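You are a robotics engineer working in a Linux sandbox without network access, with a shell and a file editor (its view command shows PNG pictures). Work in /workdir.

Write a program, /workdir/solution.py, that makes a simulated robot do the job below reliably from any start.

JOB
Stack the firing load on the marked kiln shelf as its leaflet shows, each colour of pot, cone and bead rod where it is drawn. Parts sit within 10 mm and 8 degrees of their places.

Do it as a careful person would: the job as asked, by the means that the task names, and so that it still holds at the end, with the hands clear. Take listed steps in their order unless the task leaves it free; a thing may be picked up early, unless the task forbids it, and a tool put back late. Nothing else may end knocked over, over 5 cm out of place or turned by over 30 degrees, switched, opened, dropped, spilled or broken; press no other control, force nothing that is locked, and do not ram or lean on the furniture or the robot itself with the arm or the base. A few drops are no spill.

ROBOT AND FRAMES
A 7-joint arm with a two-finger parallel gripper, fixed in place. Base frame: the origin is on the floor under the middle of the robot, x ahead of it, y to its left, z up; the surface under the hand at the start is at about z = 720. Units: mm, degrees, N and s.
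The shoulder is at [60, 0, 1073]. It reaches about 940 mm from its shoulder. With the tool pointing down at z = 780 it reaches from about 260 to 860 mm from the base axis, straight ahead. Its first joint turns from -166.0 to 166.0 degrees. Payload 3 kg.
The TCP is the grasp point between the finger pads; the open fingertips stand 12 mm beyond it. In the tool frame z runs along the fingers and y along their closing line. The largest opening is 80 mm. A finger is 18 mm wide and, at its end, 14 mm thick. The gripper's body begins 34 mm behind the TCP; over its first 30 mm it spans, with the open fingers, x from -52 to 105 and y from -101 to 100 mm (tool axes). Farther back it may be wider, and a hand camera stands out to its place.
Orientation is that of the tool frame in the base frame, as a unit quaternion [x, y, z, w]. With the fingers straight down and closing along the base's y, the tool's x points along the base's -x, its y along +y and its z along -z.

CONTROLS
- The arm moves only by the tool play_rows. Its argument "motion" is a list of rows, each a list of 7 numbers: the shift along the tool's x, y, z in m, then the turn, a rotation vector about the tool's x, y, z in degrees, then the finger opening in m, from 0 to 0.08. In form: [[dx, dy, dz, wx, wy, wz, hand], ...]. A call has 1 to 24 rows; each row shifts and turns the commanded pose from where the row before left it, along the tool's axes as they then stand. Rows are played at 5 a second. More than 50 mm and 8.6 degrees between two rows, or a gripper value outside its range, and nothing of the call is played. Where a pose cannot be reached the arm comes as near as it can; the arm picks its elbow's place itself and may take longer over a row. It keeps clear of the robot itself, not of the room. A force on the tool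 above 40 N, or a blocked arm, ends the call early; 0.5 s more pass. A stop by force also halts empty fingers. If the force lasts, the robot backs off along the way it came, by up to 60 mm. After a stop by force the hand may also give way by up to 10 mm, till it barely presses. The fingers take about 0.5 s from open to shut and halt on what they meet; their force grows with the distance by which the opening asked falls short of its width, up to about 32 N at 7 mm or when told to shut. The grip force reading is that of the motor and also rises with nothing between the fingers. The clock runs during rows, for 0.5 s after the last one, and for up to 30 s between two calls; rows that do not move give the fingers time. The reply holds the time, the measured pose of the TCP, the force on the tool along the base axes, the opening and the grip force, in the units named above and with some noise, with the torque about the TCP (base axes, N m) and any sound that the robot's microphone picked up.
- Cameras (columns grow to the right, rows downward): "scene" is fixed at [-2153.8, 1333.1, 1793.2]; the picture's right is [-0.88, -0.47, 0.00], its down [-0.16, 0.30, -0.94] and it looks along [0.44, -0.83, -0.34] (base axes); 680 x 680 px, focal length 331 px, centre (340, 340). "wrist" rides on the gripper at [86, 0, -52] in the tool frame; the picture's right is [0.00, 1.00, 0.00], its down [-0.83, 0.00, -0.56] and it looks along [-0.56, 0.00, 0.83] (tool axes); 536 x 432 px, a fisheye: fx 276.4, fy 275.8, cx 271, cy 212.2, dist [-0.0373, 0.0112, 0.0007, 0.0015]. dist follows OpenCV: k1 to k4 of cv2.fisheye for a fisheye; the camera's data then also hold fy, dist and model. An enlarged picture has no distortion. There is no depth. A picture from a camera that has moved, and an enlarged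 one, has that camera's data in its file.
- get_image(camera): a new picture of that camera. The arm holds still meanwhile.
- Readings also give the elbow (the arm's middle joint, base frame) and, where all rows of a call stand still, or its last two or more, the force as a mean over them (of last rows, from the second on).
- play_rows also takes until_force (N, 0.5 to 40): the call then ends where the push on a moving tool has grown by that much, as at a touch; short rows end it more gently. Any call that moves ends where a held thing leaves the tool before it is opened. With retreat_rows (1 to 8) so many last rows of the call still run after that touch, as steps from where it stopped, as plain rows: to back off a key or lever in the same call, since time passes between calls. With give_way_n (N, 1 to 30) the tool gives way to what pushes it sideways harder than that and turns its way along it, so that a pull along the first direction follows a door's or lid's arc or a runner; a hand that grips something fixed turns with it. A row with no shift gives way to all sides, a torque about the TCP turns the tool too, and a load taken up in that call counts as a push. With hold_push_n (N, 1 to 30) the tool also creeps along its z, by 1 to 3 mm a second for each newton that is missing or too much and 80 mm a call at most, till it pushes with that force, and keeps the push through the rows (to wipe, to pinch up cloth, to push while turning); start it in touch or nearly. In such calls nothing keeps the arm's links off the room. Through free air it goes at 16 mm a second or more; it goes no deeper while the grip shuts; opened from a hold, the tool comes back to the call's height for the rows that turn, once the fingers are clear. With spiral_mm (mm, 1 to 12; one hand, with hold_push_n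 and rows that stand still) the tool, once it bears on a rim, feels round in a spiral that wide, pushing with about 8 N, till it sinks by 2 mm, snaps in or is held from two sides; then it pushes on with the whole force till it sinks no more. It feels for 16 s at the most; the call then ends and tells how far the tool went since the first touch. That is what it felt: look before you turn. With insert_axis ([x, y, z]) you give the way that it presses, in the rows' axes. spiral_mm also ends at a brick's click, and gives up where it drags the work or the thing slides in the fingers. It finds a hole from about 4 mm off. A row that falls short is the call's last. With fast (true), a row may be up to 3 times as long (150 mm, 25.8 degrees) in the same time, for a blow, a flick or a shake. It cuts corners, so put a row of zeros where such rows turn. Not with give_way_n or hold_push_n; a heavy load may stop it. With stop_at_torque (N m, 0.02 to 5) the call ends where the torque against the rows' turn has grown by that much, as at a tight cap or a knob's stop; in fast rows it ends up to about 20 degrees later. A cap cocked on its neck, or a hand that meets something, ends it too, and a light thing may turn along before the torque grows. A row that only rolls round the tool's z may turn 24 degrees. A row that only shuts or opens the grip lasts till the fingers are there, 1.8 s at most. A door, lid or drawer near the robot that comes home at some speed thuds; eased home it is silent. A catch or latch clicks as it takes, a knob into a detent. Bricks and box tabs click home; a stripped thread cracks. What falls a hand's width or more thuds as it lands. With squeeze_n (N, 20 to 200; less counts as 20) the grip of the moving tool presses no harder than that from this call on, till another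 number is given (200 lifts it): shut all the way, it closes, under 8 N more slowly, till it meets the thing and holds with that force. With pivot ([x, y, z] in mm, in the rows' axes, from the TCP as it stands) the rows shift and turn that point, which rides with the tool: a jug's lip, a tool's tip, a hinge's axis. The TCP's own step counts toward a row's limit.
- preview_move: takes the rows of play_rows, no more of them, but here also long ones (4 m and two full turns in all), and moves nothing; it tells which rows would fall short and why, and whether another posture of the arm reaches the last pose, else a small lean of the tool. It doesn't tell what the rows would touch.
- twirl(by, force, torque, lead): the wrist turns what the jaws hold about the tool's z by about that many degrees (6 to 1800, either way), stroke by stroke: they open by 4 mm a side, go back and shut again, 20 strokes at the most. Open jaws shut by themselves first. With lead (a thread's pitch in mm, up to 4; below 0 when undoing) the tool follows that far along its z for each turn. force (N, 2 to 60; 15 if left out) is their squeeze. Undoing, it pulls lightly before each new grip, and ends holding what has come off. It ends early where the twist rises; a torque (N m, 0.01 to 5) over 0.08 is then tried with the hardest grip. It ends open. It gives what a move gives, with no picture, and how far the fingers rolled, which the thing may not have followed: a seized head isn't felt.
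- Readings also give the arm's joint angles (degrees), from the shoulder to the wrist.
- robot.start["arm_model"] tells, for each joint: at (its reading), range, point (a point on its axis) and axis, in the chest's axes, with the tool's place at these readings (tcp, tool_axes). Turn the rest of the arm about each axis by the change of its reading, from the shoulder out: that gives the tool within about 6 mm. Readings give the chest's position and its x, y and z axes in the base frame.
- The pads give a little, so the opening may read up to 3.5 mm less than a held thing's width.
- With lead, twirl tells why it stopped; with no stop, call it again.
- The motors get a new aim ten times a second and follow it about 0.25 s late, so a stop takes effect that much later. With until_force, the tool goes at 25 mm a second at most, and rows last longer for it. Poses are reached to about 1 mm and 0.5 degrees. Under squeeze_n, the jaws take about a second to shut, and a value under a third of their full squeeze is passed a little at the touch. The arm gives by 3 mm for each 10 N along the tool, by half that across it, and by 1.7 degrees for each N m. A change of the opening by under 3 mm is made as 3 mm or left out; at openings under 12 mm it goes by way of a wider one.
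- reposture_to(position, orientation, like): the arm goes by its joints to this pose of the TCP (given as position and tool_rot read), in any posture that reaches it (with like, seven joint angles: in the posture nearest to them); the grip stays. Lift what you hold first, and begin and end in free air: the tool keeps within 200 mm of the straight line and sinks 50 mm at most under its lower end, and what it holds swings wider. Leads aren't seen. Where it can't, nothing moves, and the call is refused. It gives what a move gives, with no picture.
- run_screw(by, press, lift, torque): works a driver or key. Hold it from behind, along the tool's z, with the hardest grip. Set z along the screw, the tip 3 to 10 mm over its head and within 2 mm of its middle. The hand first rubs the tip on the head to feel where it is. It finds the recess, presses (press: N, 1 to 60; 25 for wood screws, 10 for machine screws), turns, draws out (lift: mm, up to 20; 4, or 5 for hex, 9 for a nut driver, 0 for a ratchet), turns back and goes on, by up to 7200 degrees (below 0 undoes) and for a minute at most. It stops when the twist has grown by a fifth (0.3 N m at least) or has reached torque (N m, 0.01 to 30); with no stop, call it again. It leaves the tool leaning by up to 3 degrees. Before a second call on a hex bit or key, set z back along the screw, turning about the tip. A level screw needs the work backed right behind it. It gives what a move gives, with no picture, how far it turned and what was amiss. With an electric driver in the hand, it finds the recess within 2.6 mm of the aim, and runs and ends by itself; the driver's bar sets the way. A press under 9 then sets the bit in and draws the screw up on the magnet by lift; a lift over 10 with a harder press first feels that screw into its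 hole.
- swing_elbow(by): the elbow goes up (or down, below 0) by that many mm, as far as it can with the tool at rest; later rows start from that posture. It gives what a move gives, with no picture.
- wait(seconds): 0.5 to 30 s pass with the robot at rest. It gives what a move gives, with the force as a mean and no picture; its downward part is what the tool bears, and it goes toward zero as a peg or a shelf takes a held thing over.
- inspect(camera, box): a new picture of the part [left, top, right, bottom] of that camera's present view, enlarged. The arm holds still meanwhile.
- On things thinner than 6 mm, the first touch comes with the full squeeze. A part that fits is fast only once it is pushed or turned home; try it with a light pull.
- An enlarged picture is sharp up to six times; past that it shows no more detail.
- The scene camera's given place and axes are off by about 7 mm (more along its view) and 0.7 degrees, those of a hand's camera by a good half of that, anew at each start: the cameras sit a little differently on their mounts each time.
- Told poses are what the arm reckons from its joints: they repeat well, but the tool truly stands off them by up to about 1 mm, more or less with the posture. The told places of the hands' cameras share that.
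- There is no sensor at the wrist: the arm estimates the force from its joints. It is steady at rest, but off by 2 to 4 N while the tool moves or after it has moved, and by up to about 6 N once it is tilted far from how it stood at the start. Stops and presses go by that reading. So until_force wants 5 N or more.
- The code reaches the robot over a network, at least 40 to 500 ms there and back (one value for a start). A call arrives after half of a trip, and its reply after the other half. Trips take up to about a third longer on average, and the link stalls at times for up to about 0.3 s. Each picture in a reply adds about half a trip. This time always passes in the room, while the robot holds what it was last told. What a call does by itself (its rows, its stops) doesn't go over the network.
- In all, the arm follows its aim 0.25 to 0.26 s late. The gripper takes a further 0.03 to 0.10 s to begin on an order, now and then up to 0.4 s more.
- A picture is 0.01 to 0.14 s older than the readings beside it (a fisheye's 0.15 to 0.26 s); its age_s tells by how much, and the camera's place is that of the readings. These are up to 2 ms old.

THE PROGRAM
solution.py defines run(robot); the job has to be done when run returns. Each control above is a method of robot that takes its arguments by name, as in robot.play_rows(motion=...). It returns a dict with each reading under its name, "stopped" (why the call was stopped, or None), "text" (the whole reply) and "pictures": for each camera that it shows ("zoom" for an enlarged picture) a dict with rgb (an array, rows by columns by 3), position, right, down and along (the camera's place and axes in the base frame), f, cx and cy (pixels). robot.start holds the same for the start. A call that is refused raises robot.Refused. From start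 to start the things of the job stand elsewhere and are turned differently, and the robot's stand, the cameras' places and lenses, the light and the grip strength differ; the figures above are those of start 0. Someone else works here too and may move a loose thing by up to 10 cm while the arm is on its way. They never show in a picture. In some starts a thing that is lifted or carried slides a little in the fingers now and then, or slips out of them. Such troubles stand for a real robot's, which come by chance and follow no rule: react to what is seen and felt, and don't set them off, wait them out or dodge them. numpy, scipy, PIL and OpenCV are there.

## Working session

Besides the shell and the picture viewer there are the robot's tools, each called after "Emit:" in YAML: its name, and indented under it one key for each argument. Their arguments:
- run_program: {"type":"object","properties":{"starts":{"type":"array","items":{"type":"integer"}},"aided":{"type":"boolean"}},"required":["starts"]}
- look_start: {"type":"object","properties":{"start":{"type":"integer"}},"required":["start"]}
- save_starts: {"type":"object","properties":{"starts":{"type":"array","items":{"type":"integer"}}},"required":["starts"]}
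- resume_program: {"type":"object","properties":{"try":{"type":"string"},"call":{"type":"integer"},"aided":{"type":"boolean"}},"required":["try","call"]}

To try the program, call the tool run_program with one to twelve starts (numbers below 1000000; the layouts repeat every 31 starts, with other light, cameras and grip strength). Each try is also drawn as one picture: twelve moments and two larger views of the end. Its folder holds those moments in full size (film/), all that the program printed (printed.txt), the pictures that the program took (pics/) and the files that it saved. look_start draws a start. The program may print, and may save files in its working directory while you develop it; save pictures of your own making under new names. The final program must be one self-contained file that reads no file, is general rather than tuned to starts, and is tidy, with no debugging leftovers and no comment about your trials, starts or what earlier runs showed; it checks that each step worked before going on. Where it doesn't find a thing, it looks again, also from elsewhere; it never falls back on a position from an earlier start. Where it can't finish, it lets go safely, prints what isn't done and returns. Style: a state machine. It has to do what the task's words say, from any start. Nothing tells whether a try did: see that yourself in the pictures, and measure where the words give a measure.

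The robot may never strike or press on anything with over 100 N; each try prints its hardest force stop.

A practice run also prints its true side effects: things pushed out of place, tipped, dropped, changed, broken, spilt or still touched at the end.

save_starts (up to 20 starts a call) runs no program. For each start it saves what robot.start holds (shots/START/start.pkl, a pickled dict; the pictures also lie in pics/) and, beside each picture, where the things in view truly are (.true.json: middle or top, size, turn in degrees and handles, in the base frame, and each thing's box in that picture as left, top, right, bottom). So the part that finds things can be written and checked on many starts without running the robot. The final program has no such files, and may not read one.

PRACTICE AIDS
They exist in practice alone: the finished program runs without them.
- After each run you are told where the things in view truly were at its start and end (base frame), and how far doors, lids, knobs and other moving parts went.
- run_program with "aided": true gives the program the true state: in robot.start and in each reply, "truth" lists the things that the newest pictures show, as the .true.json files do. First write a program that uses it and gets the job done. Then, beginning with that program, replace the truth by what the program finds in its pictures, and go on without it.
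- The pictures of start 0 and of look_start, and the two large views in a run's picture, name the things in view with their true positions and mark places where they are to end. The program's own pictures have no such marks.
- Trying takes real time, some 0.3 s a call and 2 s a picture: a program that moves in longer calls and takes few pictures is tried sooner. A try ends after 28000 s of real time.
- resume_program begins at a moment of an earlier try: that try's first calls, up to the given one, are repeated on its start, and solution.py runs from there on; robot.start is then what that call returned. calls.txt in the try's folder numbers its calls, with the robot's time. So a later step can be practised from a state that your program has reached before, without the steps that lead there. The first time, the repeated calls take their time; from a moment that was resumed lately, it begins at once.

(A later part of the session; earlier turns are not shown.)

```bash
cd /workdir && cat src/30_shelf.py src/40_bench.py src/45_leaflet.py
```

```text
# ---------------------------------------------------------------------------------- marked shelf

def mark_points():
    """Points on the printed rings and squares, with the lines' directions."""
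    points, tangents = [], []
    for centre in RINGS.values():
        spokes = ring(1, 36)
        points.append(spokes * RING_RADIUS + (*centre, 0))
        tangents.append(np.cross(Z, spokes))
    for centre, side in itertools.product(SQUARES.values(), ring(1, 4)):
        along = np.cross(Z, side)
        points.append(side * SQUARE_HALF + np.linspace(-10, 10, 7)[:, None] * along + (*centre, 0))
        tangents.append(np.tile(along, (7, 1)))
    return np.vstack(points), np.vstack(tangents)


def spot_marks(view, height):
    """The pose at which the marks match the picture best, and how well, from 0 to 1."""
    cell, half = 2.5, 50
    origin = np.array([-150.0, -850.0])
    xs, ys = np.meshgrid(np.arange(480) * cell + origin[0], np.arange(720) * cell + origin[1])
    uv = view.project(np.stack([xs, ys, np.full_like(xs, height)], -1))
    light = tones_of(sample(view.smooth(0.7), uv))[..., 0]
    lines = cv2.morphologyEx(light, cv2.MORPH_BLACKHAT, np.ones((5, 5))) * view.covers(uv)
    lines = cv2.GaussianBlur(np.minimum(lines, 0.25).astype(np.float32), (0, 0), 1.0)
    lines += np.random.default_rng(0).normal(0, 0.01, lines.shape).astype(np.float32)
    best = (0.0, None)
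    for yaw in range(0, 360, 3):
        stencil = np.zeros((2 * half + 1,) * 2, np.float32)
        at = np.rint(mark_points()[0] @ turn(Z, yaw).T / cell).astype(int) + half
        stencil[at[:, 1], at[:, 0]] = 1
        match = cv2.matchTemplate(lines, cv2.GaussianBlur(stencil, (0, 0), 1.2), cv2.TM_CCOEFF_NORMED)
        _, score, _, corner = cv2.minMaxLoc(match)
        if score > best[0]:
            best = (score, flat(*(origin + (np.array(corner) + half) * cell), height, yaw))
    return best


def calibrate(views, shelf, calibration):
    """Fit the shelf's pose and the camera's error of mounting to several views of the marks.

    Each view may also be a little off by itself, as the arm's own reckoning is. Returns the shelf's
    pose and the share of the marks that lie where they should; calibration is filled in."""
    points, tangents = mark_points()
    spread = np.r_[[6.0] * 3, [0.7] * 3, 50, 50, 50, 20, ([0.4] * 3 + [0.04] * 3) * len(views)]
    stiffness, state = np.diag(spread ** -2.0), np.zeros(len(spread))

    def placed(x):
        return nudged(shelf, np.r_[x[6:9], 0, 0, x[9]])

    def camera(view, x):
        return view.told @ nudged(np.eye(4), x[:6] + x[10:])

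    for reach in (12, 12, 10, 8, 6, 4, 3, 2, 1.5, 1.2):
        jacobians, misfits, weights = [], [], []
        for i, view in enumerate(views):
            own = np.r_[0:10, 10 + 6 * i:16 + 6 * i]
            x, mm = state[own], view.pixel_size(shelf[:3, 3])
            calibration.mounting = nudged(np.eye(4), x[:6] + x[10:])
            _, across, found, weight = find_edges(view, apply(placed(x), points),
                                                  tangents @ placed(x)[:3, :3].T, reach / mm, lines=True)
            jacobian = np.zeros((len(points), len(state)))
            jacobian[:, own] = derivatives(
                lambda dx: view.project(apply(placed(x + dx), points), camera(view, x + dx)), 16, across)
            jacobians.append(jacobian * mm)
            misfits.append(found * mm)
            weights.append(weight)
        misfit, weight = np.concatenate(misfits), np.concatenate(weights)
        state += robust_step(np.vstack(jacobians), misfit, weight / 4, reach / 4, stiffness, -state)
    calibration.mounting = nudged(np.eye(4), state[:6])
    blank = apply(placed(state), ring(12, 12, (0, 15, 0)))[None]
    calibration.white = np.median([tones_of(sample(v.smooth(3), v.project(blank)))[0, :, 1:] for v in views], (0, 1))
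    return placed(state), float(np.mean((np.abs(misfit) < 0.5) & (weight > 0.3)))



# ---------------------------------------------------------------------------------- the bench

# The board carries the marked shelf, the sockets carry the cones and so on: each of these fittings
# is given in the frame of the thing by which it is found.
BOARD = Shape([box((-400, 400), (-210, 120), (-19, -9), 8), box((-101, 101), (-101, 101), (-9, 0), 5)])
SOCKET = Shape([box((-19, 19), (-19, 19), (0, 10))])
RAILS = Shape([box(xs, (-53, 53), (-40, 0), 5) for xs in ((-47, -31), (31, 47))])
ROD_REST = Shape([box(xs, (-18, 18), (-13, 12)) for xs in ((-53, -45), (45, 53))])
LEAFLET = Shape([Solid([(x, y, z) for x in (-212, 212) for y, z in ((-4, -4), (146, 262), (195, -4))], 10)])
FITTINGS = {"cone": SOCKET, "shelf": RAILS, "rod": ROD_REST}
TABLE, BOARD_TOP = -19.0, -9.0
CELL = 2.5


class Bench:
    """What is known to stand on the bench. Its frame is that of the marked shelf's top."""

    def __init__(self, frame):
        self.frame = frame
        self.things = []
        self.fixed, self.fitted = [(BOARD, frame)], set()

    def bodies(self, without=()):
        """Everything as (shape, pose)."""
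        return self.fixed + [(t.kind.shape, t.pose) for t in self.things if t not in without]

    def screens(self, without=()):
        """What may hide a thing from the camera."""
        return [body for body in self.bodies(without) if body[0] not in (BOARD, SOCKET, ROD_REST)]

    def note_fitting(self, thing):
        """Add the socket, the rest or the rails that a thing is first found on."""
        shape, key = FITTINGS.get(thing.kind.name), (thing.kind, thing.colour)
        if shape and key not in self.fitted:
            self.fitted.add(key)
            self.fixed.append((shape, pose(thing.middle - Z * thing.kind.shape.middle, self.frame[:3, :3])))

    def ground(self, points, shelves=True):
        """The height of the table, the board or the shelf at the points."""
        height = np.full(points.shape[:-1], self.frame[2, 3] + TABLE)
        slabs = [(solid, self.frame) for solid in BOARD.solids]
        slabs += [(SHELF.solids[0], t.pose) for t in self.things if shelves and t.kind.shape is SHELF]
        for solid, T in slabs:
            local = apply(invert(T), points)[..., :2]
            over = np.all((local > solid.corners.min(0)[:2]) & (local < solid.corners.max(0)[:2]), -1)
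            height[over] = np.maximum(height[over], T[2, 3] + solid.corners[:, 2].max())
        return height

    def settled(self, shape, T, raised=0.0):
        """The pose let down till the shape touches the ground."""
        points = apply(T, shape.skin)
        return shifted(T, Z * ((self.ground(points) - points[:, 2]).max() + raised))

    def leaning(self, shape, T):
        """The poses that a thing may have here: level, or tipped over an edge."""
        points = apply(T, shape.skin)
        ground = self.ground(points)
        if np.ptp(ground) < 1:
            return [T]
        uphill = unit(((ground - ground.mean()) @ points) * (1, 1, 0))
        middle = T @ pose(shape.middle)
        tipped = [nudged(middle, np.r_[0, 0, 0, by * np.cross(uphill, Z)]) @ pose(-shape.middle) for by in (17, 30)]
        return [T, shifted(T, -Z * np.ptp(ground))] + [self.settled(shape, P) for P in tipped]


def likeness(kind, colour, T, views, others):
    """How well a colour fills a thing's outline in the views and ends there, up to 1."""
    shape = kind.shape
    halo = shape.skin[::3] + 6 * unit(shape.skin[::3] - shape.middle)
    inside, outside = [], []
    for view in views:
        eye = apply(invert(T), view.eye)
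        core, beside = apply(T, shape.core), apply(T, halo[~shape.hides(halo + 300 * unit(halo - eye), eye, 2.5)])
        inside.extend(view.shows(core[unhidden(core, view, others)], colour))
        outside.extend(view.labels_at(beside[unhidden(beside, view, others)]) == LABEL[colour])
    return float(np.mean(inside) - 0.5 * np.mean(outside or [0])) if len(inside) > 10 else 0.0


def best_fit(kind, colour, starts, views, others, reach=6.0, **how):
    """The best of the fits from several starts, as its merit (up to 1) and its pose.

    A fit may catch on a printed line or on another thing's edge, so a poor one is shaken loose."""
    def best_of(tries):
        fits = sorted((fit(kind.shape, T, views, others, reach=far, first=step, **how) for T, far, step in tries),
                      key=lambda found: -found[1])
        return likeliest((support * likeness(kind, colour, T, views, others), T) for T, support in fits[:3])

    close = views[0].dist is None
    merit, T = best_of(itertools.product(starts, (reach, 0.4 * reach) if close else (reach,), [0 * Z]))
    if close and merit < 0.8:
        merit, T = likeliest([(merit, T), best_of((T, 2.0, step) for step in ring(2, 6))])
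    return merit, T


def tumbled(kind, colour, middle, views, count=300):
    """Poses near a point, turned any way, in which a part just fills its colour's outline in the views."""
    shape, chance = kind.shape, np.random.default_rng(0)
    corners = np.vstack([solid.corners for solid in shape.painted])
    points = np.vstack([corners[::1 + len(corners) // 50], shape.core[::5]]) - shape.middle
    beyond = {view: view.outside_of(colour) * view.pixel_size(middle)
              for view in views if view.covers(view.project(middle))}

    def misfit(turns, places):
        total = np.zeros(count)
        for view, gap_at in beyond.items():
            uv = view.project(points @ turns.swapaxes(1, 2) + places[:, None])
            gaps = sample(gap_at, uv).clip(-12, 12)
            outermost = np.take_along_axis(gaps, (uv @ ring(1, 12)[:, :2].T).argmax(1), 1)
            total += np.sqrt(gaps.clip(0)).mean(1) + np.sqrt(np.abs(outermost)).mean(1)
        return total

    turns, places = Rotation.from_quat(chance.normal(size=(count, 4))).as_matrix(), np.tile(middle, (count, 1))
    misfits = misfit(turns, places)
    for size in np.geomspace(12, 0.7, 70):
        turned = Rotation.from_rotvec(chance.normal(0, size / 40, (count, 3))).as_matrix() @ turns
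        moved = places + chance.normal(0, size / 2, (count, 3))
        better = (trial := misfit(turned, moved)) < misfits
        turns[better], places[better], misfits[better] = turned[better], moved[better], trial[better]
    return [pose(places[k], turns[k]) @ roll @ pose(-shape.middle)
            for k in np.argsort(misfits)[:5] for roll in spins(4, X)]


def plan_view(bench, views, colour, height):
    """A map of the bench that tells how surely a colour is met at that height over the ground."""
    us, vs = np.meshgrid(np.arange(-570, 570, CELL), np.arange(-270, 270, CELL))
    points = apply(bench.frame, np.stack([us, vs, 0 * us], -1))
    points[..., 2] = bench.ground(points) + height
    doubt = np.full(len(LABEL), 0.5)
    doubt[[LABEL["wood"], LABEL["table"], LABEL[colour]]] = 1.5, 1.5, 0
    votes, against = np.zeros((2,) + us.shape, np.float32)
    for view in views:
        uv, sight = view.project(points), unit(points - view.eye)
        weight = view.covers(uv) * (sight @ view.tool[:3, 0] > -0.72) * np.clip(-3 * sight[..., 2] - 1.5, 0, 1)
        labels = view.labels_at(points)
        votes += weight * (labels == LABEL[colour])
        against += weight * doubt[labels]
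    return points, votes / (votes + against + 0.2)


@functools.cache
def stencils(kind, rest):
    """A part's cross-section at each yaw, with a border that counts against it."""
    R, height, _ = kind.rests[rest]
    corners = kind.shape.corners @ R.T
    foot = pose(-(R @ kind.shape.middle) * (1, 1, 0) - Z * corners[:, 2].min(), R)
    reach = np.arange(-int(kind.shape.radius / CELL) - 4, int(kind.shape.radius / CELL) + 5) * CELL
    grid = np.stack([*np.meshgrid(reach, reach), np.full((len(reach),) * 2, height - 0.5)], -1)
    found = {}
    for yaw in range(0, 360, 6 if kind.shape.radius > 45 else 15):
        T = flat(0, 0, 0, yaw) @ foot
        gap = np.min([solid.gap(apply(invert(T), grid)) for solid in kind.shape.painted], 0)
        body = np.float32(gap < 0.4)
        border = cv2.dilate(body, np.ones((7, 7))) - cv2.dilate(body, np.ones((3, 3)))
        found.setdefault(body.tobytes(), (T, body / body.sum() - 0.6 * border / border.sum()))
    return list(found.values())


def candidates(bench, views, kind, colour, rest, raised, count):
    """The poses, in one way of lying, at which the plan view shows something like this part and nothing known."""
    points, sure = plan_view(bench, views, colour, kind.rests[rest][1] + raised)
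    shapes = stencils(kind, rest)
    scores = np.array([cv2.filter2D(sure, -1, stencil, borderType=cv2.BORDER_CONSTANT) for _, stencil in shapes])
    best, found = scores.max(0), []
    while len(found) < count and best.max() > 0.15:
        row, column = np.unravel_index(best.argmax(), best.shape)
        T = pose(points[row, column], bench.frame[:3, :3]) @ shapes[scores[:, row, column].argmax()][0]
        thing = Thing(kind, colour, bench.settled(kind.shape, T, raised))
        if not any(overlaps(thing, other) for other in bench.things if other.colour == colour):
            found.append(thing.pose)
        cv2.circle(best, (int(column), int(row)), int(0.7 * kind.shape.radius / CELL), 0, -1)
    return found


def overlaps(thing, other):
    """Whether a thing that seems to be seen takes up the room of another; little counts if they match in colour."""
    core, shape = apply(invert(other.pose) @ thing.pose, thing.kind.shape.core), other.kind.shape
    solids, most = ([shape.hull], 0.25) if thing.colour == other.colour else (shape.solids, 0.5)
    return np.any([solid.gap(core) < 0 for solid in solids], 0).mean() > most


def detect(bench, views, kind, colour, count, thorough):
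    """Add up to so many parts of a kind and colour to the bench.

    A thorough search also finds those that have fallen over or lie on others."""
    searches = [(rest, raised) for rest, (_, _, raised) in enumerate(kind.rests)]
    found = []
    for rest, raised in searches + [(0, 18), (0, 32)] if thorough else searches[:kind.usual]:
        for T in candidates(bench, views, kind, colour, rest, raised, count + 2):
            near = sorted(views, key=lambda view: np.linalg.norm(view.eye - T[:3, 3]))[:4]
            starts = [T] if raised else bench.leaning(kind.shape, T)
            if kind.shape is not STILT:
                starts = [start @ flat(0, 0, 0, yaw) for start in starts for yaw in kind.guesses[:1 if rest else 9]]
            if thorough and kind.shape is not SHELF:
                starts += tumbled(kind, colour, apply(T, kind.shape.middle), near)[:8]
            found.append(best_fit(kind, colour, starts, near, bench.screens(), spread=(6, 6, 3, 5, 5, 12)))
    for merit, T in sorted(found, key=lambda f: -f[0]):
        thing = Thing(kind, colour, T)
        if count and merit > 0.3 and not any(overlaps(thing, other) for other in bench.things):
            bench.things.append(thing)
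            count -= 1


def measure(bench, thing, views):
    """Fit a thing to close views, trying the poses that a rough sighting leaves open."""
    kind, others = thing.kind, bench.screens([thing])

    def fitted(starts):
        _, T = best_fit(kind, thing.colour, starts, views, others, spread=(6, 6, 5, 10, 10, 10))
        starts = [T @ flat(0, 0, 0, yaw) for yaw in kind.guesses]
        return best_fit(kind, thing.colour, starts, views, others, spread=(3, 3, 3, 5, 5, 10), reach=3.0)

    def evidence(found):
        return found[0] * sum(len(kind.shape.outline(apply(invert(found[1]), view.eye))[0]) for view in views) ** 0.65

    starts = [thing.pose]
    if angle(thing.pose[:3, 2], Z) < 45 and kind.shape not in (SHELF, ROD, CONE):
        level = pose(thing.middle, turn(Z, bearing(thing.pose[:3, 0]))) @ pose(-kind.shape.middle)
        starts += bench.leaning(kind.shape, bench.settled(kind.shape, level))
    merit, T = fitted(starts)
    if merit < 0.66 and kind.shape is not SHELF:
        other = fitted(tumbled(kind, thing.colour, thing.middle, views))
        merit, T = other if other[0] > merit + 0.08 else (merit, T)
    if angle(T[:3, 2], Z) > 45 and kind.name in ("pot", "holder", "stilt"):
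        merit, T = max((fitted([T @ way_up]) for way_up in spins(2, X, kind.shape.middle)), key=evidence)
    return merit, T


# ---------------------------------------------------------------------------------- the leaflet

class Page:
    """The frames printed round the leaflet's panels, from the middle of its lower edge."""

    printed = True
    middle = np.array([0.0, 140.0, 0.0])
    lean = pose(R=turn(X, 60.5))

    def __init__(self):
        rows, columns = (8.4, 96.2, 183.9, 270.6), (-200.6, -100.3, 0.0, 100.3, 200.6)
        lines = [((x, y, 0), X) for y in rows for x in np.linspace(-194, 194, 40)]
        lines += [((x, y, 0), Y) for i, x in enumerate(columns) for y in np.arange(14 + 88 * (i % 2), 268, 8.0)]
        self.points, self.tangents = np.array(lines).swapaxes(0, 1)

    def outline(self, eye):
        return self.points, self.tangents


PAGE = Page()

# Where the page draws the coloured parts, and the colours to choose from: the pots in step 3, the
# cones in the finished load and the rods in the view from above.
DRAWN = {
    "pot": ({"left": (36.9, 239.6), "right": (68.8, 232.7), "front": (45.5, 224.2)}, 4.0, ("green", "blue", "pink")),
    "cone": ({"left": (-117.1, 59.4), "middle": (-106.7, 56.9), "right": (-96.8, 54.5)}, 1.0,
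             ("red", "yellow", "grey")),
    "rod": ({"back": (100.5, 65.6), "front": (100.5, 53.2)}, 1.5, ("purple", "orange"))}


def spot_page(view, frame):
    """The pose of the leaflet's page behind the board, and how much of its frames the view bears out."""
    lines = cv2.morphologyEx(tones_of(view.smooth(0.7))[..., 0], cv2.MORPH_BLACKHAT, np.ones((5, 5)))
    lines = cv2.GaussianBlur(np.minimum(lines, 0.1), (0, 0), 2.0)
    feet = np.array(list(itertools.product(np.arange(-200, 200, 4.0), np.arange(110, 250, 4.0), [TABLE + 4])))
    guesses = []
    for yaw in np.arange(-18, 18.1, 1.5):
        points = feet[:, None] + apply(flat(0, 0, 0, yaw) @ PAGE.lean, PAGE.points[::3])
        scores = sample(lines, view.project(apply(frame, points))).mean(1)
        guesses.append((scores.max(), frame @ flat(*feet[scores.argmax()], yaw) @ PAGE.lean))
    best = sorted(guesses, key=lambda guess: -guess[0])[:3]
    return max((fit(PAGE, T, [view], spread=(10, 10, 5, 2, 2, 3)) for _, T in best), key=lambda f: f[1])


def read_colours(view, page, name):
    """Which colour of a part the page draws at which place; None if that is not plain."""
    spots, radius, colours = DRAWN[name]
    misfits = {}
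    for place, spot in spots.items():
        points = apply(page, np.vstack([ring(r * radius, 8, (*spot, 0)) for r in (0.4, 1.0)]))
        ratios = tones_of(sample(view.smooth(0.7), view.project(points)[None]))[0, :, 1:]
        seen = np.median(ratios, 0) - view.calibration.white
        misfits[place] = {colour: off_colour(seen, colour) * COLOURS[colour][2] for colour in colours}
    ranked = sorted((sum(misfits[place][colour] for place, colour in zip(spots, order)), order)
                    for order in itertools.permutations(colours))
    return dict(zip(spots, ranked[0][1])) if ranked[1][0] > ranked[0][0] + 0.3 else None


class Slot:
    """A place that a part has to end in. on: the slots whose parts it covers."""

    def __init__(self, step, name, colour, where, T, on=()):
        self.step, self.kind, self.colour, self.pose, self.on = step, KINDS[name], colour, T, on
        self.title = f"{colour} {name} ({where})"

    def suits(self, thing):
        return thing.kind is self.kind and thing.colour == self.colour

    def blocked_by(self, thing):
        points = apply(invert(self.pose) @ thing.pose, thing.kind.shape.skin)
        return self.kind.shape.hull.gap(points).min() < 3

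    def miss(self, thing):
        """How far a thing is from this place, and by how much it is turned against it."""
        gap = np.linalg.norm(thing.middle - apply(self.pose, self.kind.shape.middle))
        turned = min(np.linalg.norm(turn_vector(invert(self.pose @ same) @ thing.pose)) for same in self.kind.alike)
        if self.kind.name in ("pot", "rod"):
            own = 2 if self.kind.name == "pot" else 0
            turned = angle(thing.pose[:3, own], self.pose[:3, own])
            turned = turned if self.kind.name == "pot" else min(turned, 180 - turned)
        return gap, turned


def loading_order(frame, colours):
    """The slots of the load, in the order of the leaflet's steps."""
    def slot(step, name, colour, where, spot, on=()):
        return Slot(step, name, colour, where, frame @ pose(spot), on)

    stilts = {where: slot(2, "stilt", "clay", where, (*at, 0)) for where, at in RINGS.items()}
    pots = [slot(3, "pot", colours["pot"][where], where, (*at, 15), [stilts[where]]) for where, at in RINGS.items()]
    posts = [slot(4, "post", "tan", where, (*at, 0)) for where, at in SQUARES.items()]
    lower = [*stilts.values(), *pots, *posts]
    shelf = slot(5, "shelf", "white", "on the posts", (0, 0, 70), lower)
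    rack = slot(6, "rack", "tan", "back", (0, 35, 79), [shelf])
    holder = slot(6, "holder", "clay", "front", (0, -50, 79), [shelf])
    cones = [slot(7, "cone", colours["cone"][where], where, (u, -50, 79 + HOLE_FLOOR), [holder])
             for where, u in (("left", -32), ("middle", 0), ("right", 32))]
    rods = [slot(8, "rod", colours["rod"][where], where, (0, 35 + v, 79 + ROD_IN_NOTCH), [rack])
            for where, v in (("front", -16), ("back", 16))]
    return [*lower, shelf, rack, holder, *cones, *rods]
```

```bash
cd /workdir && cat src/50_arm.py src/60_plan.py
```

```text
# ---------------------------------------------------------------------------------- the arm

class Chain:
    """The arm's joints: where they put the tool, and which angles reach a pose."""

    def __init__(self, start):
        model, axes = start["arm_model"], np.array(start["chest axes"]).T
        chest = pose(start["chest position"], axes)
        self.at = np.array(model["at"])
        self.low, self.high = np.array(model["range"]).T + np.outer((1, -1), (7, 7, 7, 3, 7, 7, 7))
        self.points, self.axes = apply(chest, model["point"]), unit(np.array(model["axis"]) @ axes.T)
        tool_frame = Rotation.from_matrix(axes @ np.array(model["tool_axes"]).T).as_matrix()
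        self.tool = pose(apply(chest, model["tcp"]), tool_frame)
        self.shoulder, elbow, wrist = self.points[[1, 3, 5]]
        self.stretch = np.linalg.norm(elbow - self.shoulder) + np.linalg.norm(wrist - elbow)
        x, y, z = apply(invert(self.tool), wrist)
        self.wrist_back, self.wrist_aside = -z, np.hypot(x, y)

    def forward(self, joints):
        """The tool's pose, and a point on each joint's axis with that axis."""
        turns = Rotation.from_rotvec(self.axes * np.radians(joints - self.at)[:, None]).as_matrix()
        R, shift, points, axes = np.eye(3), np.zeros(3), np.zeros((7, 3)), np.zeros((7, 3))
        for i in range(7):
            points[i], axes[i] = R @ self.points[i] + shift, R @ self.axes[i]
            R = R @ turns[i]
            shift = points[i] - R @ self.points[i]
        return pose(shift, R) @ self.tool, points, axes

    def spare_reach(self, tools):
        """By how much the arm could stretch further at these poses."""
        along = tools[..., :3, 2]
        way = tools[..., :3, 3] - self.wrist_back * along - self.shoulder
        ahead = (way * along).sum(-1)
        return self.stretch - np.hypot(ahead, np.linalg.norm(np.cross(way, along), axis=-1) - self.wrist_aside)

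    def eased(self, T):
        """The pose, moved away from the shoulder as far as the folded arm needs."""
        outward = unit((T[:3, 3] - self.shoulder) * (1, 1, 0))
        while self.stretch - self.spare_reach(T) < 235:
            T = shifted(T, 3 * outward)
        return T

    def roll(self, tools):
        """About how far the last joint stands from the middle of its range at these poses."""
        way, side = tools[..., :2, 3] - self.shoulder[:2], tools[..., :2, 1]
        last = np.degrees(np.arctan2(way[..., 1], way[..., 0]) - np.arctan2(-side[..., 0], side[..., 1]))
        return (last - (self.low[6] + self.high[6]) / 2 + 180) % 360 - 180

    def solve(self, T, seed):
        """Angles near the seed that reach a pose, off the stops and with the elbow up and off the mast; or None."""
        joints = np.array(seed, float)
        middle, half = (self.low + self.high) / 2, (self.high - self.low) / 2
        for k in range(60):
            tool, points, axes = self.forward(joints)
            error = difference(tool, T) * np.r_[[1 / 300] * 3, [np.pi / 180] * 3]
            size = np.linalg.norm(error)
            if k > 16 and size < 1e-3:
                return joints if abs(joints[2]) < 58 and points[3, 0] > self.shoulder[0] - 165 else None
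            jacobian = np.vstack([np.cross(axes, tool[:3, 3] - points).T / 300, axes.T])
            inverse = jacobian.T @ np.linalg.inv(jacobian @ jacobian.T + (1e-4 + 0.02 * min(size, 1)) * np.eye(6))
            wish = -0.45 * ((joints - middle) / half) ** 7
            wish[2] -= 0.15 * np.radians(joints[2])
            step = inverse @ error + (k < 16) * (wish - inverse @ (jacobian @ wish))
            step *= min(1, 0.5 / (np.abs(step).max() + 1e-9))
            joints = np.clip(joints + np.degrees(step), self.low, self.high)
        return None

    def posture(self, T):
        """The natural angles for a pose, or None."""
        if self.spare_reach(T) < 12:
            return None
        last = np.clip(self.roll(T) + (self.low[6] + self.high[6]) / 2, self.low[6], self.high[6])
        return self.solve(T, [bearing(T[:3, 3] - self.shoulder), 10, 0, 120, 0, 50, last])

    def forearm(self, joints):
        """The centres of balls, 62 mm in radius, that cover the wrist and the forearm."""
        _, points, axes = self.forward(joints)
        elbow, wrist = points[3], points[5]
        return np.array([wrist, wrist + 70 * axes[5], 0.75 * wrist + 0.25 * elbow + 50 * axes[5], (wrist + elbow) / 2])


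class Arm:
    """The robot's controls, in terms of poses."""

    def __init__(self, robot):
        self.robot, self.reading = robot, dict(robot.start)
        self.chain, self.calibration = Chain(robot.start), Calibration()
        self.width, self.balks = 80.0, []
        self.lens = self._view(robot.start["pictures"]["wrist"])
        self.camera_in_tool = invert(self.tool) @ self.lens.told

    @property
    def tool(self):
        return pose(self.reading["position"], Rotation.from_quat(self.reading["tool_rot"]).as_matrix())

    @property
    def joints(self):
        return np.array(self.reading["joint angles"], float)

    @property
    def opening(self):
        return float(np.clip(self.reading["opening"], 0, 80))

    def _call(self, control, **arguments):
        try:
            reply = getattr(self.robot, control)(**arguments)
        except self.robot.Refused as refusal:
            raise Refusal(f"{control} was refused: {refusal}") from None
        self.reading.update(reply)
        return reply.get("stopped")

    def _view(self, picture):
        return View(picture, self.tool, self.opening, self.calibration)

    def follow(self, path, **how):
        """Play a list of (pose, opening); returns why the arm stopped short, or None."""
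        rows, last = [], self.tool
        for T, self.width in path:
            step = invert(last) @ T
            rows.append([float(x) for x in (*step[:3, 3] / 1000, *turn_vector(step), self.width / 1000)])
            last = T
        for first in range(0, len(rows), 24):
            if stopped := self._call("play_rows", motion=rows[first:first + 24], **how):
                return stopped
        return None

    def move(self, T, step=30.0, **how):
        """Go straight to a pose, so many mm a row; returns why the arm stopped short, or None."""
        start, change = self.tool, difference(self.tool, T)
        count = int(max(np.linalg.norm(change[:3]) / step, np.linalg.norm(change[3:]) / min(6, step / 2))) + 1
        return self.follow([(between(start, T, (k + 1) / count), self.width) for k in range(count)], **how)

    def go(self, T, step=30.0, **how):
        """Go straight to a pose, and get there."""
        self._arrive(T, self.move(T, step, **how))

    def _arrive(self, T, stopped):
        """Check that the tool got to a pose; one that it did not get to is shunned from then on."""
        if stopped or distance(self.tool, T) > 8:
            self.balks.append(T)
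            raise Trouble(f"the arm stopped: {stopped or 'it fell short of a pose'}")

    def swing(self, T, joints):
        """Go to a pose by the joints."""
        quaternion = Rotation.from_matrix(T[:3, :3]).as_quat().tolist()
        stopped = self._call("reposture_to", position=T[:3, 3].tolist(), orientation=quaternion, like=joints.tolist())
        self._arrive(T, stopped)

    def set_fingers(self, width):
        if abs(width - self.width) > 0.1:
            self.follow([(self.tool, width)] * 3)

    def picture(self, point=None, radius=0.0):
        """A view of the hand camera at rest: the whole of it, or enlarged round a point."""
        self._call("wait", seconds=0.5)
        if point is None:
            self._call("get_image", camera="wrist")
            return self._view(self.reading["pictures"]["wrist"])
        camera = self.tool @ self.camera_in_tool @ self.calibration.mounting
        size = np.array(self.lens.rgb.shape[1::-1])
        half = np.clip(self.lens.focal[0] * np.arctan2(radius, np.linalg.norm(point - camera[:3, 3])), 46, 190)
        centre = np.clip(self.lens.project(point, camera), half, size - half)
        self._call("inspect", camera="wrist", box=[int(x) for x in (*(centre - half), *(centre + half))])
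        return self._view(self.reading["pictures"]["zoom"])

    def viewpoint(self, target, heading, lean, away, aim):
        """The tool's pose at which the camera sees a target from so far away and so far off the vertical.

        aim is the angle between the line of sight and the fingers."""
        R = tool_axes(heading, lean - aim)
        return pose(target - away * tool_axes(heading, lean)[:, 2] - R @ self.camera_in_tool[:3, 3], R)


# ---------------------------------------------------------------------------------- planning

HOVER = 60.0
MOST_TILT = 62.0
ROUTE_HEIGHTS = (0, 90, 120, 150, 180, 220, 260, 310, 370)


def backed(tool, by):
    return tool @ pose((0, 0, -by))


@functools.cache
def hand_skin(opening):
    """Points on the fingers, set 3 mm out sideways, and on the hand's body."""
    fingers = [Solid(finger.corners + 3 * np.sign(finger.corners - finger.corners.mean(0)) * (1, 1, 0), 7).skin()
               for finger in hand_solids(opening)[:2]]
    return np.vstack(fingers), np.vstack([Solid(solid.corners, 25).skin() for solid in HAND_BODY])


class Space:
    """Tells how much room the hand, the arm and a carried part have among the things on the bench.

    Some things may be left out, and slots that are yet to be filled may be counted in."""

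    def __init__(self, bench, arm, without=(), slots=()):
        self.bench, self.chain, self.balks = bench, arm.chain, arm.balks
        bodies = [(shape, T) for shape, T in bench.bodies(without) if shape not in (BOARD, SHELF)]
        clouds = [apply(T, shape.skin) for shape, T in bodies + [(slot.kind.shape, slot.pose) for slot in slots]]
        self.cloud = np.vstack(clouds + [apply(bench.frame, BOARD.corners)[:1]])
        self.shelves = not any(thing.kind.shape is SHELF for thing in without)
        self._stances = {}

    def over_ground(self, points, radius=0.0):
        """How far balls keep over the ground. Tall furniture flanks the far half of the table."""
        u, v, _ = apply(invert(self.bench.frame), points).T
        if np.any((np.abs(u) > 612 - radius) & (v > 85 - radius)):
            return -np.inf
        return float((points[:, 2] - self.bench.ground(points, self.shelves)).min()) - radius

    def near(self, T, middle, radius):
        """The points of things within a radius of a point, in the frame T in which that is given."""
        close = (np.abs(self.cloud - apply(T, middle)) < radius).all(1)
        return apply(invert(T), self.cloud[close])

    def hand_room(self, tool, opening):
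        """The hand's gap to its surroundings, up to 30 mm, and the height of its fingers over the ground."""
        opening, points = round(opening), self.near(tool, (0, 0, -110), 200)
        points = points[(np.abs(points[:, :2]) < 135).all(1) & (points[:, 2] < 42)]
        gap = min(solid.gap(points).min(initial=30) for solid in hand_solids(opening))
        fingers, body = (self.over_ground(apply(tool, skin)) for skin in hand_skin(opening))
        return min(gap, body), fingers

    def part_room(self, shape, T):
        points = self.near(T, shape.middle, shape.radius + 30)
        return min(solid.gap(points).min(initial=30) for solid in shape.solids)

    def arm_room(self, joints):
        balls = self.chain.forearm(joints)
        gap = min(np.linalg.norm(self.cloud[::5] - ball, axis=1).min() for ball in balls)
        return min(gap - 62, self.over_ground(balls, 62))

    def tool_room(self, tool, opening, load=None):
        """The least room of the hand and of its load, which is given as (shape, pose in the hand)."""
        rooms = list(self.hand_room(tool, opening))
        if load:
            shape, T = load[0], tool @ load[1]
            rooms += [self.part_room(shape, T), self.over_ground(apply(T, shape.skin[::7]))]
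        return min(rooms)

    def room(self, joints, opening, load=None):
        return min(self.arm_room(joints), self.tool_room(self.chain.forward(joints)[0], opening, load))

    def stance(self, tool, width, margins):
        """The cost of having the open fingers round a part and the opening to use, or None."""
        key = ((tool[:3] * (20, 20, 20, 1)).round() + 0.0).tobytes(), width, margins
        if key not in self._stances:
            self._stances[key] = self._stance(tool, width, margins)
        return self._stances[key]

    def _stance(self, tool, width, margins):
        options = []
        way = [self.chain.eased(backed(tool, HOVER)), backed(tool, 22), self.chain.eased(shifted(tool, 40 * Z))]
        for k, margin in enumerate(margins):
            opening = min(width + margin, 80)
            gap, height = self.hand_room(tool, opening)
            if gap > 1.5 and height > 0.7:
                gap, height = np.min([self.hand_room(T, opening) for T in way] + [(gap, height)], 0)
                options += [(max(0, 10 - gap) ** 2 / 4 + 4 * k, opening)] * bool(gap > 1.5 and height > 0.7)
            if options and gap >= 10:
                break
        joints = self.chain.posture(way[0]) if options else None
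        for T in [self.chain.eased(shifted(way[0], 80 * Z)), *way, tool]:
            joints = None if joints is None else self.chain.solve(T, joints)
            if joints is None or self.arm_room(joints) < 8:
                return None
        cost, opening = min(options)
        return cost + (joints[2] / 20) ** 2, opening

    def awkwardness(self, tools):
        """A quick cost of tool poses: for their tilt, their roll, the arm's stretch and earlier balks."""
        tilt = np.degrees(np.arccos(np.clip(-tools[..., 2, 2], -1, 1)))
        spare = self.chain.spare_reach(tools)
        strain = np.maximum(50 - spare, 0) + np.maximum(260 - self.chain.stretch + spare, 0)
        roll = np.abs(self.chain.roll(tools))
        cost = (tilt / 10) ** 2 + (roll / 75) ** 2 + (np.maximum(roll - 145, 0) / 4) ** 2 + (strain / 12) ** 2
        for T in self.balks:
            parallel = (tools[..., :3, :3] * T[:3, :3]).sum((-2, -1)) > 2.85
            cost += 40 * (parallel & (np.linalg.norm(tools[..., :3, 3] - T[:3, 3], axis=-1) < 90))
        return np.where((tilt < MOST_TILT) & (spare > 15), cost, np.inf)


class Move:
    """How to take a part from where it is to a goal."""

    def __init__(self, cost, grip, pick_opening, goal, release_opening):
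        self.cost, self.grip, self.goal = cost, grip, goal
        self.pick_opening, self.release_opening = pick_opening, release_opening


def plan_move(space, thing, goals, held=None, there=None, most=np.inf):
    """The cheapest move of a thing to one of the goals; None if there is none that costs less than most.

    held is its grip if it is in the hand; there is the space at the goals if that is a narrower one."""
    kind, there = thing.kind, there or space
    grips = [held] if held else kind.grips
    in_part = np.array([grip.tool for grip in grips])
    picks = thing.pose @ in_part
    ends = (np.reshape(goals, (-1, 1, 4, 4)) @ np.array(kind.alike)).reshape(-1, 4, 4)
    costs = np.array([grip.cost for grip in grips]) + (0 if held else space.awkwardness(picks))
    usable = np.flatnonzero(costs < most)
    places = ends[:, None] @ in_part[usable]
    rough = space.awkwardness(places) + costs[usable]
    if kind.shape is CONE:
        rough += np.array([angle(end[:3, 0], thing.pose[:3, 0]) / 5 for end in ends]).reshape(-1, 1)

    @functools.cache
    def taking(g):
        return (0, 0) if held else space.stance(picks[g], grips[g].width, (16, 10, 6))

    best = None
    for end, k in zip(*np.unravel_index(np.argsort(rough, axis=None), rough.shape)):
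        if rough[end, k] >= most - 1:
            break
        grip, pick = grips[usable[k]], taking(usable[k])
        place = pick and there.stance(places[end, k], grip.width, (10, 6, 3.5))
        if place and (cost := rough[end, k] + pick[0] + place[0]) < most:
            best, most = Move(cost, grip, pick[1], ends[end], place[1]), cost
    return best


def free_places(space, thing, rest):
    """Poses of a part on the board that are clear of things, of the load and of the plain shelf's way."""
    frame, shape = space.bench.frame, thing.kind.shape
    turned = (shape.skin - shape.middle) @ rest.T
    yaws = np.arange(0, 360 / sum(rest[2] @ same[:3, :3] @ rest[2] > 0.999 for same in thing.kind.alike), 30)
    foot = pose(-Z * turned[:, 2].min(), rest) @ pose(-shape.middle)
    cover = turned[np.unique((turned[:, :2] / 12).round(), axis=0, return_index=True)[1]]
    spots = np.array([(u, v, BOARD_TOP) for u in range(-375, 376, 15) for v in range(-190, 106, 15)], float)
    taken, costs = cKDTree(apply(invert(frame), space.cloud[::2])[:, :2]), []
    for yaw in yaws:
        u, v, _ = (spots[:, None] + cover @ turn(Z, yaw).T).T
        inside = np.min([400 - np.abs(u), 165 - np.abs(v + 45), np.maximum(u - 110, -120 - v)], (0, 1))
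        gaps = np.minimum(taken.query(np.stack([u, v], -1), distance_upper_bound=50)[0].min(0), 50)
        costs.append(np.where((inside > 4) & (gaps > 14), -gaps, np.inf))
    in_room = apply(frame, spots)
    costs += np.linalg.norm(in_room - thing.middle, axis=1) / 15 + np.abs(np.hypot(*in_room.T[:2]) - 560) / 8
    places = []
    while len(places) < 12 * len(yaws) and costs.min() < np.inf:
        i, k = np.unravel_index(costs.argmin(), costs.shape)
        places.append(frame @ flat(*spots[k], yaws[i]) @ foot)
        costs[i, np.linalg.norm(spots - spots[k], axis=1) < 50] = np.inf
    return places


def plan_parking(space, there, thing, finals, held=None):
    """A move that stands a thing on a free spot, or None.

    Failing that, it is laid where it can next be stood up from, on a free spot or at one of its final poses."""
    upright, *others = [rest for rest, _, raised in thing.kind.rests if not raised]
    standing = free_places(there, thing, upright)
    move = plan_move(space, thing, standing, held, there)
    if others and (move is None or move.cost > 100):
        laid = (Thing(thing.kind, thing.colour, T) for T in free_places(there, thing, others[0]))
        handy = (t.pose for t in laid if plan_move(there, t, standing, most=80) or plan_move(space, t, finals, most=80))
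        move = plan_move(space, thing, list(itertools.islice(handy, 8)), held, there) or move
    return move


def plan_route(space, joints, opening, target, load=None):
    """The lowest clear way to a pose, as its two upper corners and the angles at the second; or None.

    If no way with upright ends is clear, the corners are drawn in from the ends of the table."""
    chain, frame = space.chain, space.bench.frame
    tool, last = chain.forward(joints)[0], chain.posture(target)
    if last is None:
        return None

    def corner(T, height, drawn_in):
        u, _, z = apply(invert(frame), T[:3, 3])
        return chain.eased(shifted(T, frame[:3, :3] @ (-drawn_in * u, 0, max(0, height - z))))

    def rises_freely(low, high, wanted):
        needed = min(space.tool_room(low, opening, load), wanted) - 2
        shares = np.linspace(0, 1, int(distance(low, high) / 30) + 4)[1:-1]
        return all(space.tool_room(between(low, high, share), opening, load) > needed for share in shares)

    for (drawn_in, wanted), height in itertools.product(((0, 4), (0.3, 14)), ROUTE_HEIGHTS):
        up, over = corner(tool, height, drawn_in), corner(target, height, drawn_in)
        first = joints if distance(up, tool) < 1 else chain.solve(up, joints)
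        second = chain.solve(over, last)
        if first is not None and second is not None:
            shares = np.linspace(0, 1, int(np.abs(second - first).max() / 3) + 3)
            if (all(space.room(first + share * (second - first), opening, load) > 18 for share in shares)
                    and rises_freely(tool, up, wanted) and rises_freely(target, over, wanted)):
                return up, over, second
    return None
```

```bash
cd /workdir && sed -n 1,330p src/70_job.py
```

```text
# ---------------------------------------------------------------------------------- the job

GOOD_FIT = 0.55
SHELF_SAG = np.array([4.6, 0, 0])  # how far the plain shelf slides out while the fingers close on it
SHELF_CREEP = np.array([3.6, 1.9, 0])  # how far it moves while its near edge is let down
STOCK = ("shelf", "rack", "holder", "pot", "post", "stilt", "cone", "rod")


class Job:
    """The state machine. Each state is a method that does its step, checks it and returns the next state."""

    def __init__(self, robot):
        self.arm = Arm(robot)
        self.bench = self.rough_frame = None
        self.slots = []
        self.slot = self.thing = self.move = self.in_hand = None
        self.parking = False
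        self.rounds = collections.Counter()
        self.checked = set()

    def run(self):
        state, troubles = self.find_shelf, 0
        while state:
            try:
                state = state()
            except (Trouble, ValueError) as trouble:
                print(f"{state.__name__}: {trouble}")
                troubles += 1
                state = None if state == self.finish else self.recover if troubles < 30 else self.finish
        self.report()

    # ------------------------------------------------------------------ getting about and looking

    def space(self, without=(), step=0):
        """The room on the bench; with a step of the leaflet, as it will be once that step is done."""
        carried = [self.thing] if self.in_hand is not None else []
        to_come = [slot for slot in self.slots if slot.step <= step and not self.filling(slot)]
        return Space(self.bench, self.arm, [*without, *carried], to_come)

    def parking_move(self, thing, held=None, without=()):
        """A move to a free spot from which the thing can be taken however high the load stands."""
        finals = [self.slot.pose] if self.slot and self.slot.suits(thing) else []
        return plan_parking(self.space([thing, *without]), self.space([thing, *without], 5), thing, finals, held)

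    def travel(self, target):
        """Go to a pose by the lowest way that is clear; False if there is none."""
        arm = self.arm
        load = None if self.in_hand is None else (self.thing.kind.shape, self.in_hand)
        route = plan_route(self.space(), arm.joints, arm.opening, target, load)
        if route:
            up, over, joints = route
            if distance(up, arm.tool) > 3:
                arm.go(up)
            with contextlib.suppress(Refusal):
                arm.swing(over, joints)
                if distance(over, target) > 1:
                    arm.go(target)
                return True
        arm.balks.append(target)
        return False

    def look(self, target, ways, radius=None):
        """A view of a target from the first of the ways, each (heading, lean, away, aim), that is open."""
        arm, space = self.arm, self.space()
        for way in ways:
            tool = arm.viewpoint(target, *way)
            joints = arm.chain.posture(tool)
            if joints is not None and space.room(joints, arm.opening) > 25 and self.travel(tool):
                return arm.picture(None if radius is None else target, radius)
        return None

    def look_round(self, thing, count=2):
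        """Close views of a thing from different sides, as little hidden as can be."""
        shape, target, others = thing.kind.shape, thing.middle, self.bench.screens([thing])
        points, away = apply(thing.pose, shape.core), 190 + 1.2 * shape.radius
        outward = bearing(target) + 17 * self.rounds["survey"]

        def sight(way):
            return tool_axes(*way[:2])[:, 2]

        def hidden(way):
            eye = target - away * sight(way)
            behind = [s.hides(apply(invert(T), points), apply(invert(T), eye), 3) for s, T in others]
            return round(5 * np.any(behind + [np.zeros(len(points), bool)], 0).mean())

        slants = ((48, 30),) * (shape is SHELF) + ((30, 28), (42, 28), (30, 10), (15, 28))
        ways = sorted(((outward + side, lean, away, aim) for lean, aim in slants
                       for side in (-45, 45, -90, 90, 0, 135, -135, 180)), key=hidden)
        views = []
        while len(views) < count:
            ways = [way for way in ways if all(angle(sight(way), target - view.eye) > 30 for view in views)]
            view = self.look(target, ways, shape.radius + 22)
            if view is None:
                raise Trouble(f"no view of the {thing.kind.name} can be had")
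            views.append(view)
        return views

    def refit(self, thing, views, spread, reach=5.0):
        """Fit a thing that is known fairly well to new views; False if they do not bear it out."""
        merit, T = best_fit(thing.kind, thing.colour, [thing.pose], views, self.bench.screens([thing]),
                            spread=spread, reach=reach)
        if merit > GOOD_FIT:
            thing.pose = T
        return merit > GOOD_FIT

    def remeasure(self, thing):
        """Measure a thing from close by; one that is not there is forgotten."""
        merit, T = measure(self.bench, thing, self.look_round(thing))
        if merit < GOOD_FIT:
            self.bench.things.remove(thing)
            raise Trouble(f"the {thing.title} is not where it was last seen")
        thing.pose = T

    def filling(self, slot, gap=6.0, turned=6.0):
        """The thing that is in a slot, or None."""
        fits = [t for t in self.bench.things if slot.suits(t) and np.all(np.less(slot.miss(t), (gap, turned)))]
        return fits[0] if fits else None

    # ------------------------------------------------------------------ finding things

    def find_shelf(self):
        arm = self.arm
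        arm.go(shifted(arm.tool, Z * max(0, 1100 - arm.tool[2, 3])))
        support, frame = 0.0, None
        for heading, out in ((30, 600), (-15, 600), (5, 520), (65, 560), (-50, 560), (100, 560), (-85, 560)):
            tool = arm.viewpoint(turn(Z, heading) @ (out, 0, 720), heading, 12, 500, 24)
            if (joints := arm.chain.posture(tool)) is not None:
                arm.swing(tool, joints)
                support, frame = likeliest([(support, frame), spot_marks(arm.picture(), 720 - TABLE)])
            if support > 0.5:
                break
        if support < 0.25:
            raise Trouble("the marked shelf is not in sight")
        self.rough_frame = frame
        return self.calibrate_camera

    def calibrate_camera(self):
        """Look at the marks from several sides, keeping well clear of where the leaflet may stand."""
        frame = self.rough_frame
        self.bench = Bench(frame)
        self.bench.fixed += [(LEAFLET, frame @ pose((u, 135, TABLE))) for u in (-100, 100)]
        ahead = bearing(frame[:3, 1])
        ways = ((0, 0, 300, 30), (0, 40, 300, 40), (75, 25, 280, 30), (-75, 25, 280, 20), (160, 10, 260, 30),
                (20, 15, 190, 35))
        views = [self.look(frame[:3, 3], [(ahead + side + more, *rest) for more in (0, -15, 15)], 135)
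                 for side, *rest in ways]
        views = [view for view in views if view]
        frame, share = calibrate(views, frame, self.arm.calibration) if len(views) > 3 else (frame, 0)
        if share < 0.7:
            raise Trouble("the shelf's marks do not fit the views")
        self.bench.frame, self.bench.fixed[0] = frame, (BOARD, frame)
        return self.read_leaflet

    def read_leaflet(self):
        frame = self.bench.frame
        for side, u in ((0, -30), (15, -30), (-15, 30), (0, -100), (0, 100)):
            ways = [(bearing(frame[:3, 1]) + side, lean, 400, 26) for lean in (55, 45, 35)]
            view = self.look(apply(frame, (u, 235, 115)), ways, 270)
            page, support = spot_page(view, frame) if view else (None, 0)
            if support < 0.5:
                continue
            colours = {}
            for name, (spots, _, _) in DRAWN.items():
                middle = apply(page, (*np.mean(list(spots.values()), 0), 0))
                colours[name] = read_colours(self.arm.picture(middle, 70), page, name)
            if all(colours.values()):
                self.bench.fixed[1:] = [(LEAFLET, flat(*page[:3, 3], bearing(page[:3, 0])))]
                self.slots = loading_order(frame, colours)
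                return self.survey
        raise Trouble("the leaflet cannot be read")

    def sweep(self):
        """Wide views along the board, from other places each time."""
        frame, shift = self.bench.frame, self.rounds["survey"] % 3
        self.rounds["survey"] += 1
        self.arm.set_fingers(80)
        views = []
        for i, u in enumerate(np.linspace(-390, 390, 6) + (0, 50, -50)[shift]):
            target = apply(frame, (u, (-30, -90, 20)[shift], BOARD_TOP))
            leans = (14, 22, 30, 4) if (i + shift) % 2 else (-8, 0, 8, 16, 24, 32)
            views.append(self.look(target, [(heading, lean, 370, 26) for lean in leans
                                            for heading in (bearing(frame[:3, 1]), bearing(target))]))
        if not any(views):
            raise Trouble("no view of the bench can be had")
        return [view for view in views if view]

    def survey(self):
        """Find all parts anew, but for those that are still in their slots or are covered by such a part."""
        bench, views = self.bench, self.sweep()
        kept = {t for t in bench.things if t.kind.shape is SHELF and self.stayed(t, views)}
        for slot in reversed(self.slots):
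            thing = self.filling(slot)
            if thing and (thing in kept or self.stayed(thing, views)):
                kept |= {thing, *map(self.filling, slot.on)}
        bench.things = [t for t in bench.things if t in kept]
        wanted = collections.Counter((slot.kind, slot.colour) for slot in self.slots)
        for thorough in (False, True):
            for kind, colour in sorted(wanted, key=lambda key: STOCK.index(key[0].name)):
                missing = wanted[kind, colour] - sum((t.kind, t.colour) == (kind, colour) for t in bench.things)
                if missing:
                    detect(bench, views, kind, colour, missing, thorough)
        for thing in bench.things:
            bench.note_fitting(thing)
        if len(bench.things) < len(self.slots) and self.rounds["survey"] < 3:
            return self.survey
        self.checked.discard("room")
        return self.choose

    def stayed(self, thing, views):
        """Whether a thing's colour still shows at its place, as far as that is in sight."""
        points, others = apply(thing.pose, thing.kind.shape.core), self.bench.screens([thing])
        seen = np.concatenate([view.labels_at(points[unhidden(points, view, others)]) for view in views])
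        return len(seen) < len(points) or np.mean(seen == LABEL[thing.colour]) > 0.35

    # ------------------------------------------------------------------ choosing and planning

    def choose(self):
        """Take up the first slot that is not filled; check each tier before it is covered and at the end."""
        if "room" not in self.checked:
            return self.make_room
        roofed = any(slot.kind.shape is SHELF and self.filling(slot, 15, 15) for slot in self.slots)
        open_slots = [slot for slot in self.slots if not self.filling(slot) and not (roofed and slot.step < 5)]
        tier = "upper" if not open_slots else "lower" if open_slots[0].kind.shape is SHELF and not roofed else None
        if tier and tier not in self.checked:
            return self.inspect_load
        if not open_slots:
            return self.finish
        self.slot = slot = open_slots[0]
        self.rounds[slot] += 1
        if self.rounds[slot] > 9:
            return self.finish
        self.checked -= {"upper"} if slot.step >= 5 else {"upper", "lower"}
        taken = [self.filling(other) for other in self.slots]
        loose = [t for t in self.bench.things if slot.suits(t) and t not in taken]
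        if not loose:
            return self.survey
        loose.sort(key=lambda t: slot.miss(t)[0])
        self.thing = loose[0 if slot.miss(loose[0])[0] < 30 else (self.rounds[slot] - 1) // 2 % len(loose)]
        riders = [self.filling(other, 20, 180) for other in self.slots if slot in other.on and other.step != 5]
        self.parking = any(riders)
        self.thing = next((rider for rider in riders if rider), self.thing)
        return self.locate

    def make_room(self):
        """Set aside any part that the hand could no longer get at once the load under it stands."""
        placed = [self.filling(slot) for slot in self.slots]
        steps = {t: next(slot.step for slot in self.slots if slot.suits(t)) for t in self.bench.things}
        for thing in sorted(self.bench.things, key=steps.get):
            if thing in placed or thing.kind.name in FITTINGS or distance(thing.pose, self.bench.frame) > 270:
                continue
            gone = [thing] + [t for t in steps if t not in placed and steps[t] < steps[thing]]
            now, later = (plan_move(space, thing, [thing.pose])
                          for space in (self.space([thing]), self.space(gone, steps[thing] - 1)))
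            if now and (not later or later.cost > now.cost + 40) and self.way_cleared([thing]):
                return self.locate
        self.checked.add("room")
        return self.choose

    def locate(self):
        """Measure the chosen thing from close by."""
        thing = self.thing
        self.arm.set_fingers(80)
        self.remeasure(thing)
        if not self.parking and self.filling(self.slot, 4, 4) is thing and self.rounds[self.slot] > 1:
            return self.choose
        return self.plan_shelf if thing.kind.shape is SHELF else self.plan

    def plan(self):
        """Plan the move to the slot; failing that, clear the way or set the thing down afresh first."""
        thing, slot = self.thing, self.slot
        if not self.parking:
            if self.way_cleared([t for t in self.bench.things if t is not thing and slot.blocked_by(t)]):
                return self.locate
            self.move = plan_move(self.space([thing]), thing, [slot.pose])
            if self.move:
                return self.pick
        self.parking, self.move = True, self.parking_move(thing)
        if self.move:
            return self.pick
        near = sorted((t for t in self.bench.things if t is not thing and t.kind.shape is not SHELF),
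                      key=lambda t: np.linalg.norm(t.middle - thing.middle))[:3]
        if self.way_cleared([t for t in near if self.parking_move(thing, without=[t])]):
            return self.locate
        raise Trouble(f"there is no way to take the {thing.title}")

    def way_cleared(self, things):
        """Make it the errand to set the first loose one of these things aside, if there is one."""
        placed = [self.filling(slot) for slot in self.slots]
        loose = [t for t in things if t not in placed and t.kind.shape is not SHELF]
        if loose and self.rounds["cleared"] < 12:
            self.rounds["cleared"] += 1
            self.thing, self.parking = loose[0], True
            return True
        return False

    # ------------------------------------------------------------------ moving a part

    def pick(self):
        arm, thing, grip = self.arm, self.thing, self.move.grip
        if not self.travel(arm.chain.eased(backed(thing.pose @ grip.tool, HOVER))):
            raise Trouble("there is no clear way to the part")
        view = arm.picture(thing.middle, thing.kind.shape.radius + 18)
        if not self.refit(thing, [view], (2, 2, 0.4, 0.5, 0.5, 2), 3.0):
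            raise Trouble(f"the {thing.title} has moved")
        tool = thing.pose @ grip.tool
        arm.set_fingers(self.move.pick_opening)
        arm.go(backed(tool, 22), 5, until_force=8)
        arm.go(tool, 4, until_force=8)
        if distance(arm.tool, tool) > 0.8:
            arm.go(tool, 2, until_force=8)
        arm.set_fingers(0)
        if abs(arm.opening - grip.width + 1) > 4.5:
            raise Trouble("the fingers did not close on the part")
        self.in_hand = invert(grip.tool)
        arm.go(shifted(arm.tool, 15 * Z), 4)
        arm.go(arm.chain.eased(shifted(arm.tool, 25 * Z)), 10)
        return self.carry

    def carry(self):
        self.check_hold()
        if not self.travel(self.arm.chain.eased(shifted(self.move.goal @ invert(self.in_hand), 40 * Z))):
            raise Trouble("there is no clear way to the part's place")
        return self.set_down

    def check_hold(self):
        if self.arm.opening < 2.5:
            raise Trouble(f"the {self.thing.title} has slipped out of the fingers")

    def see_in_hand(self):
        """See whether the part has slid between the fingers, and if so, how it sits now."""
```

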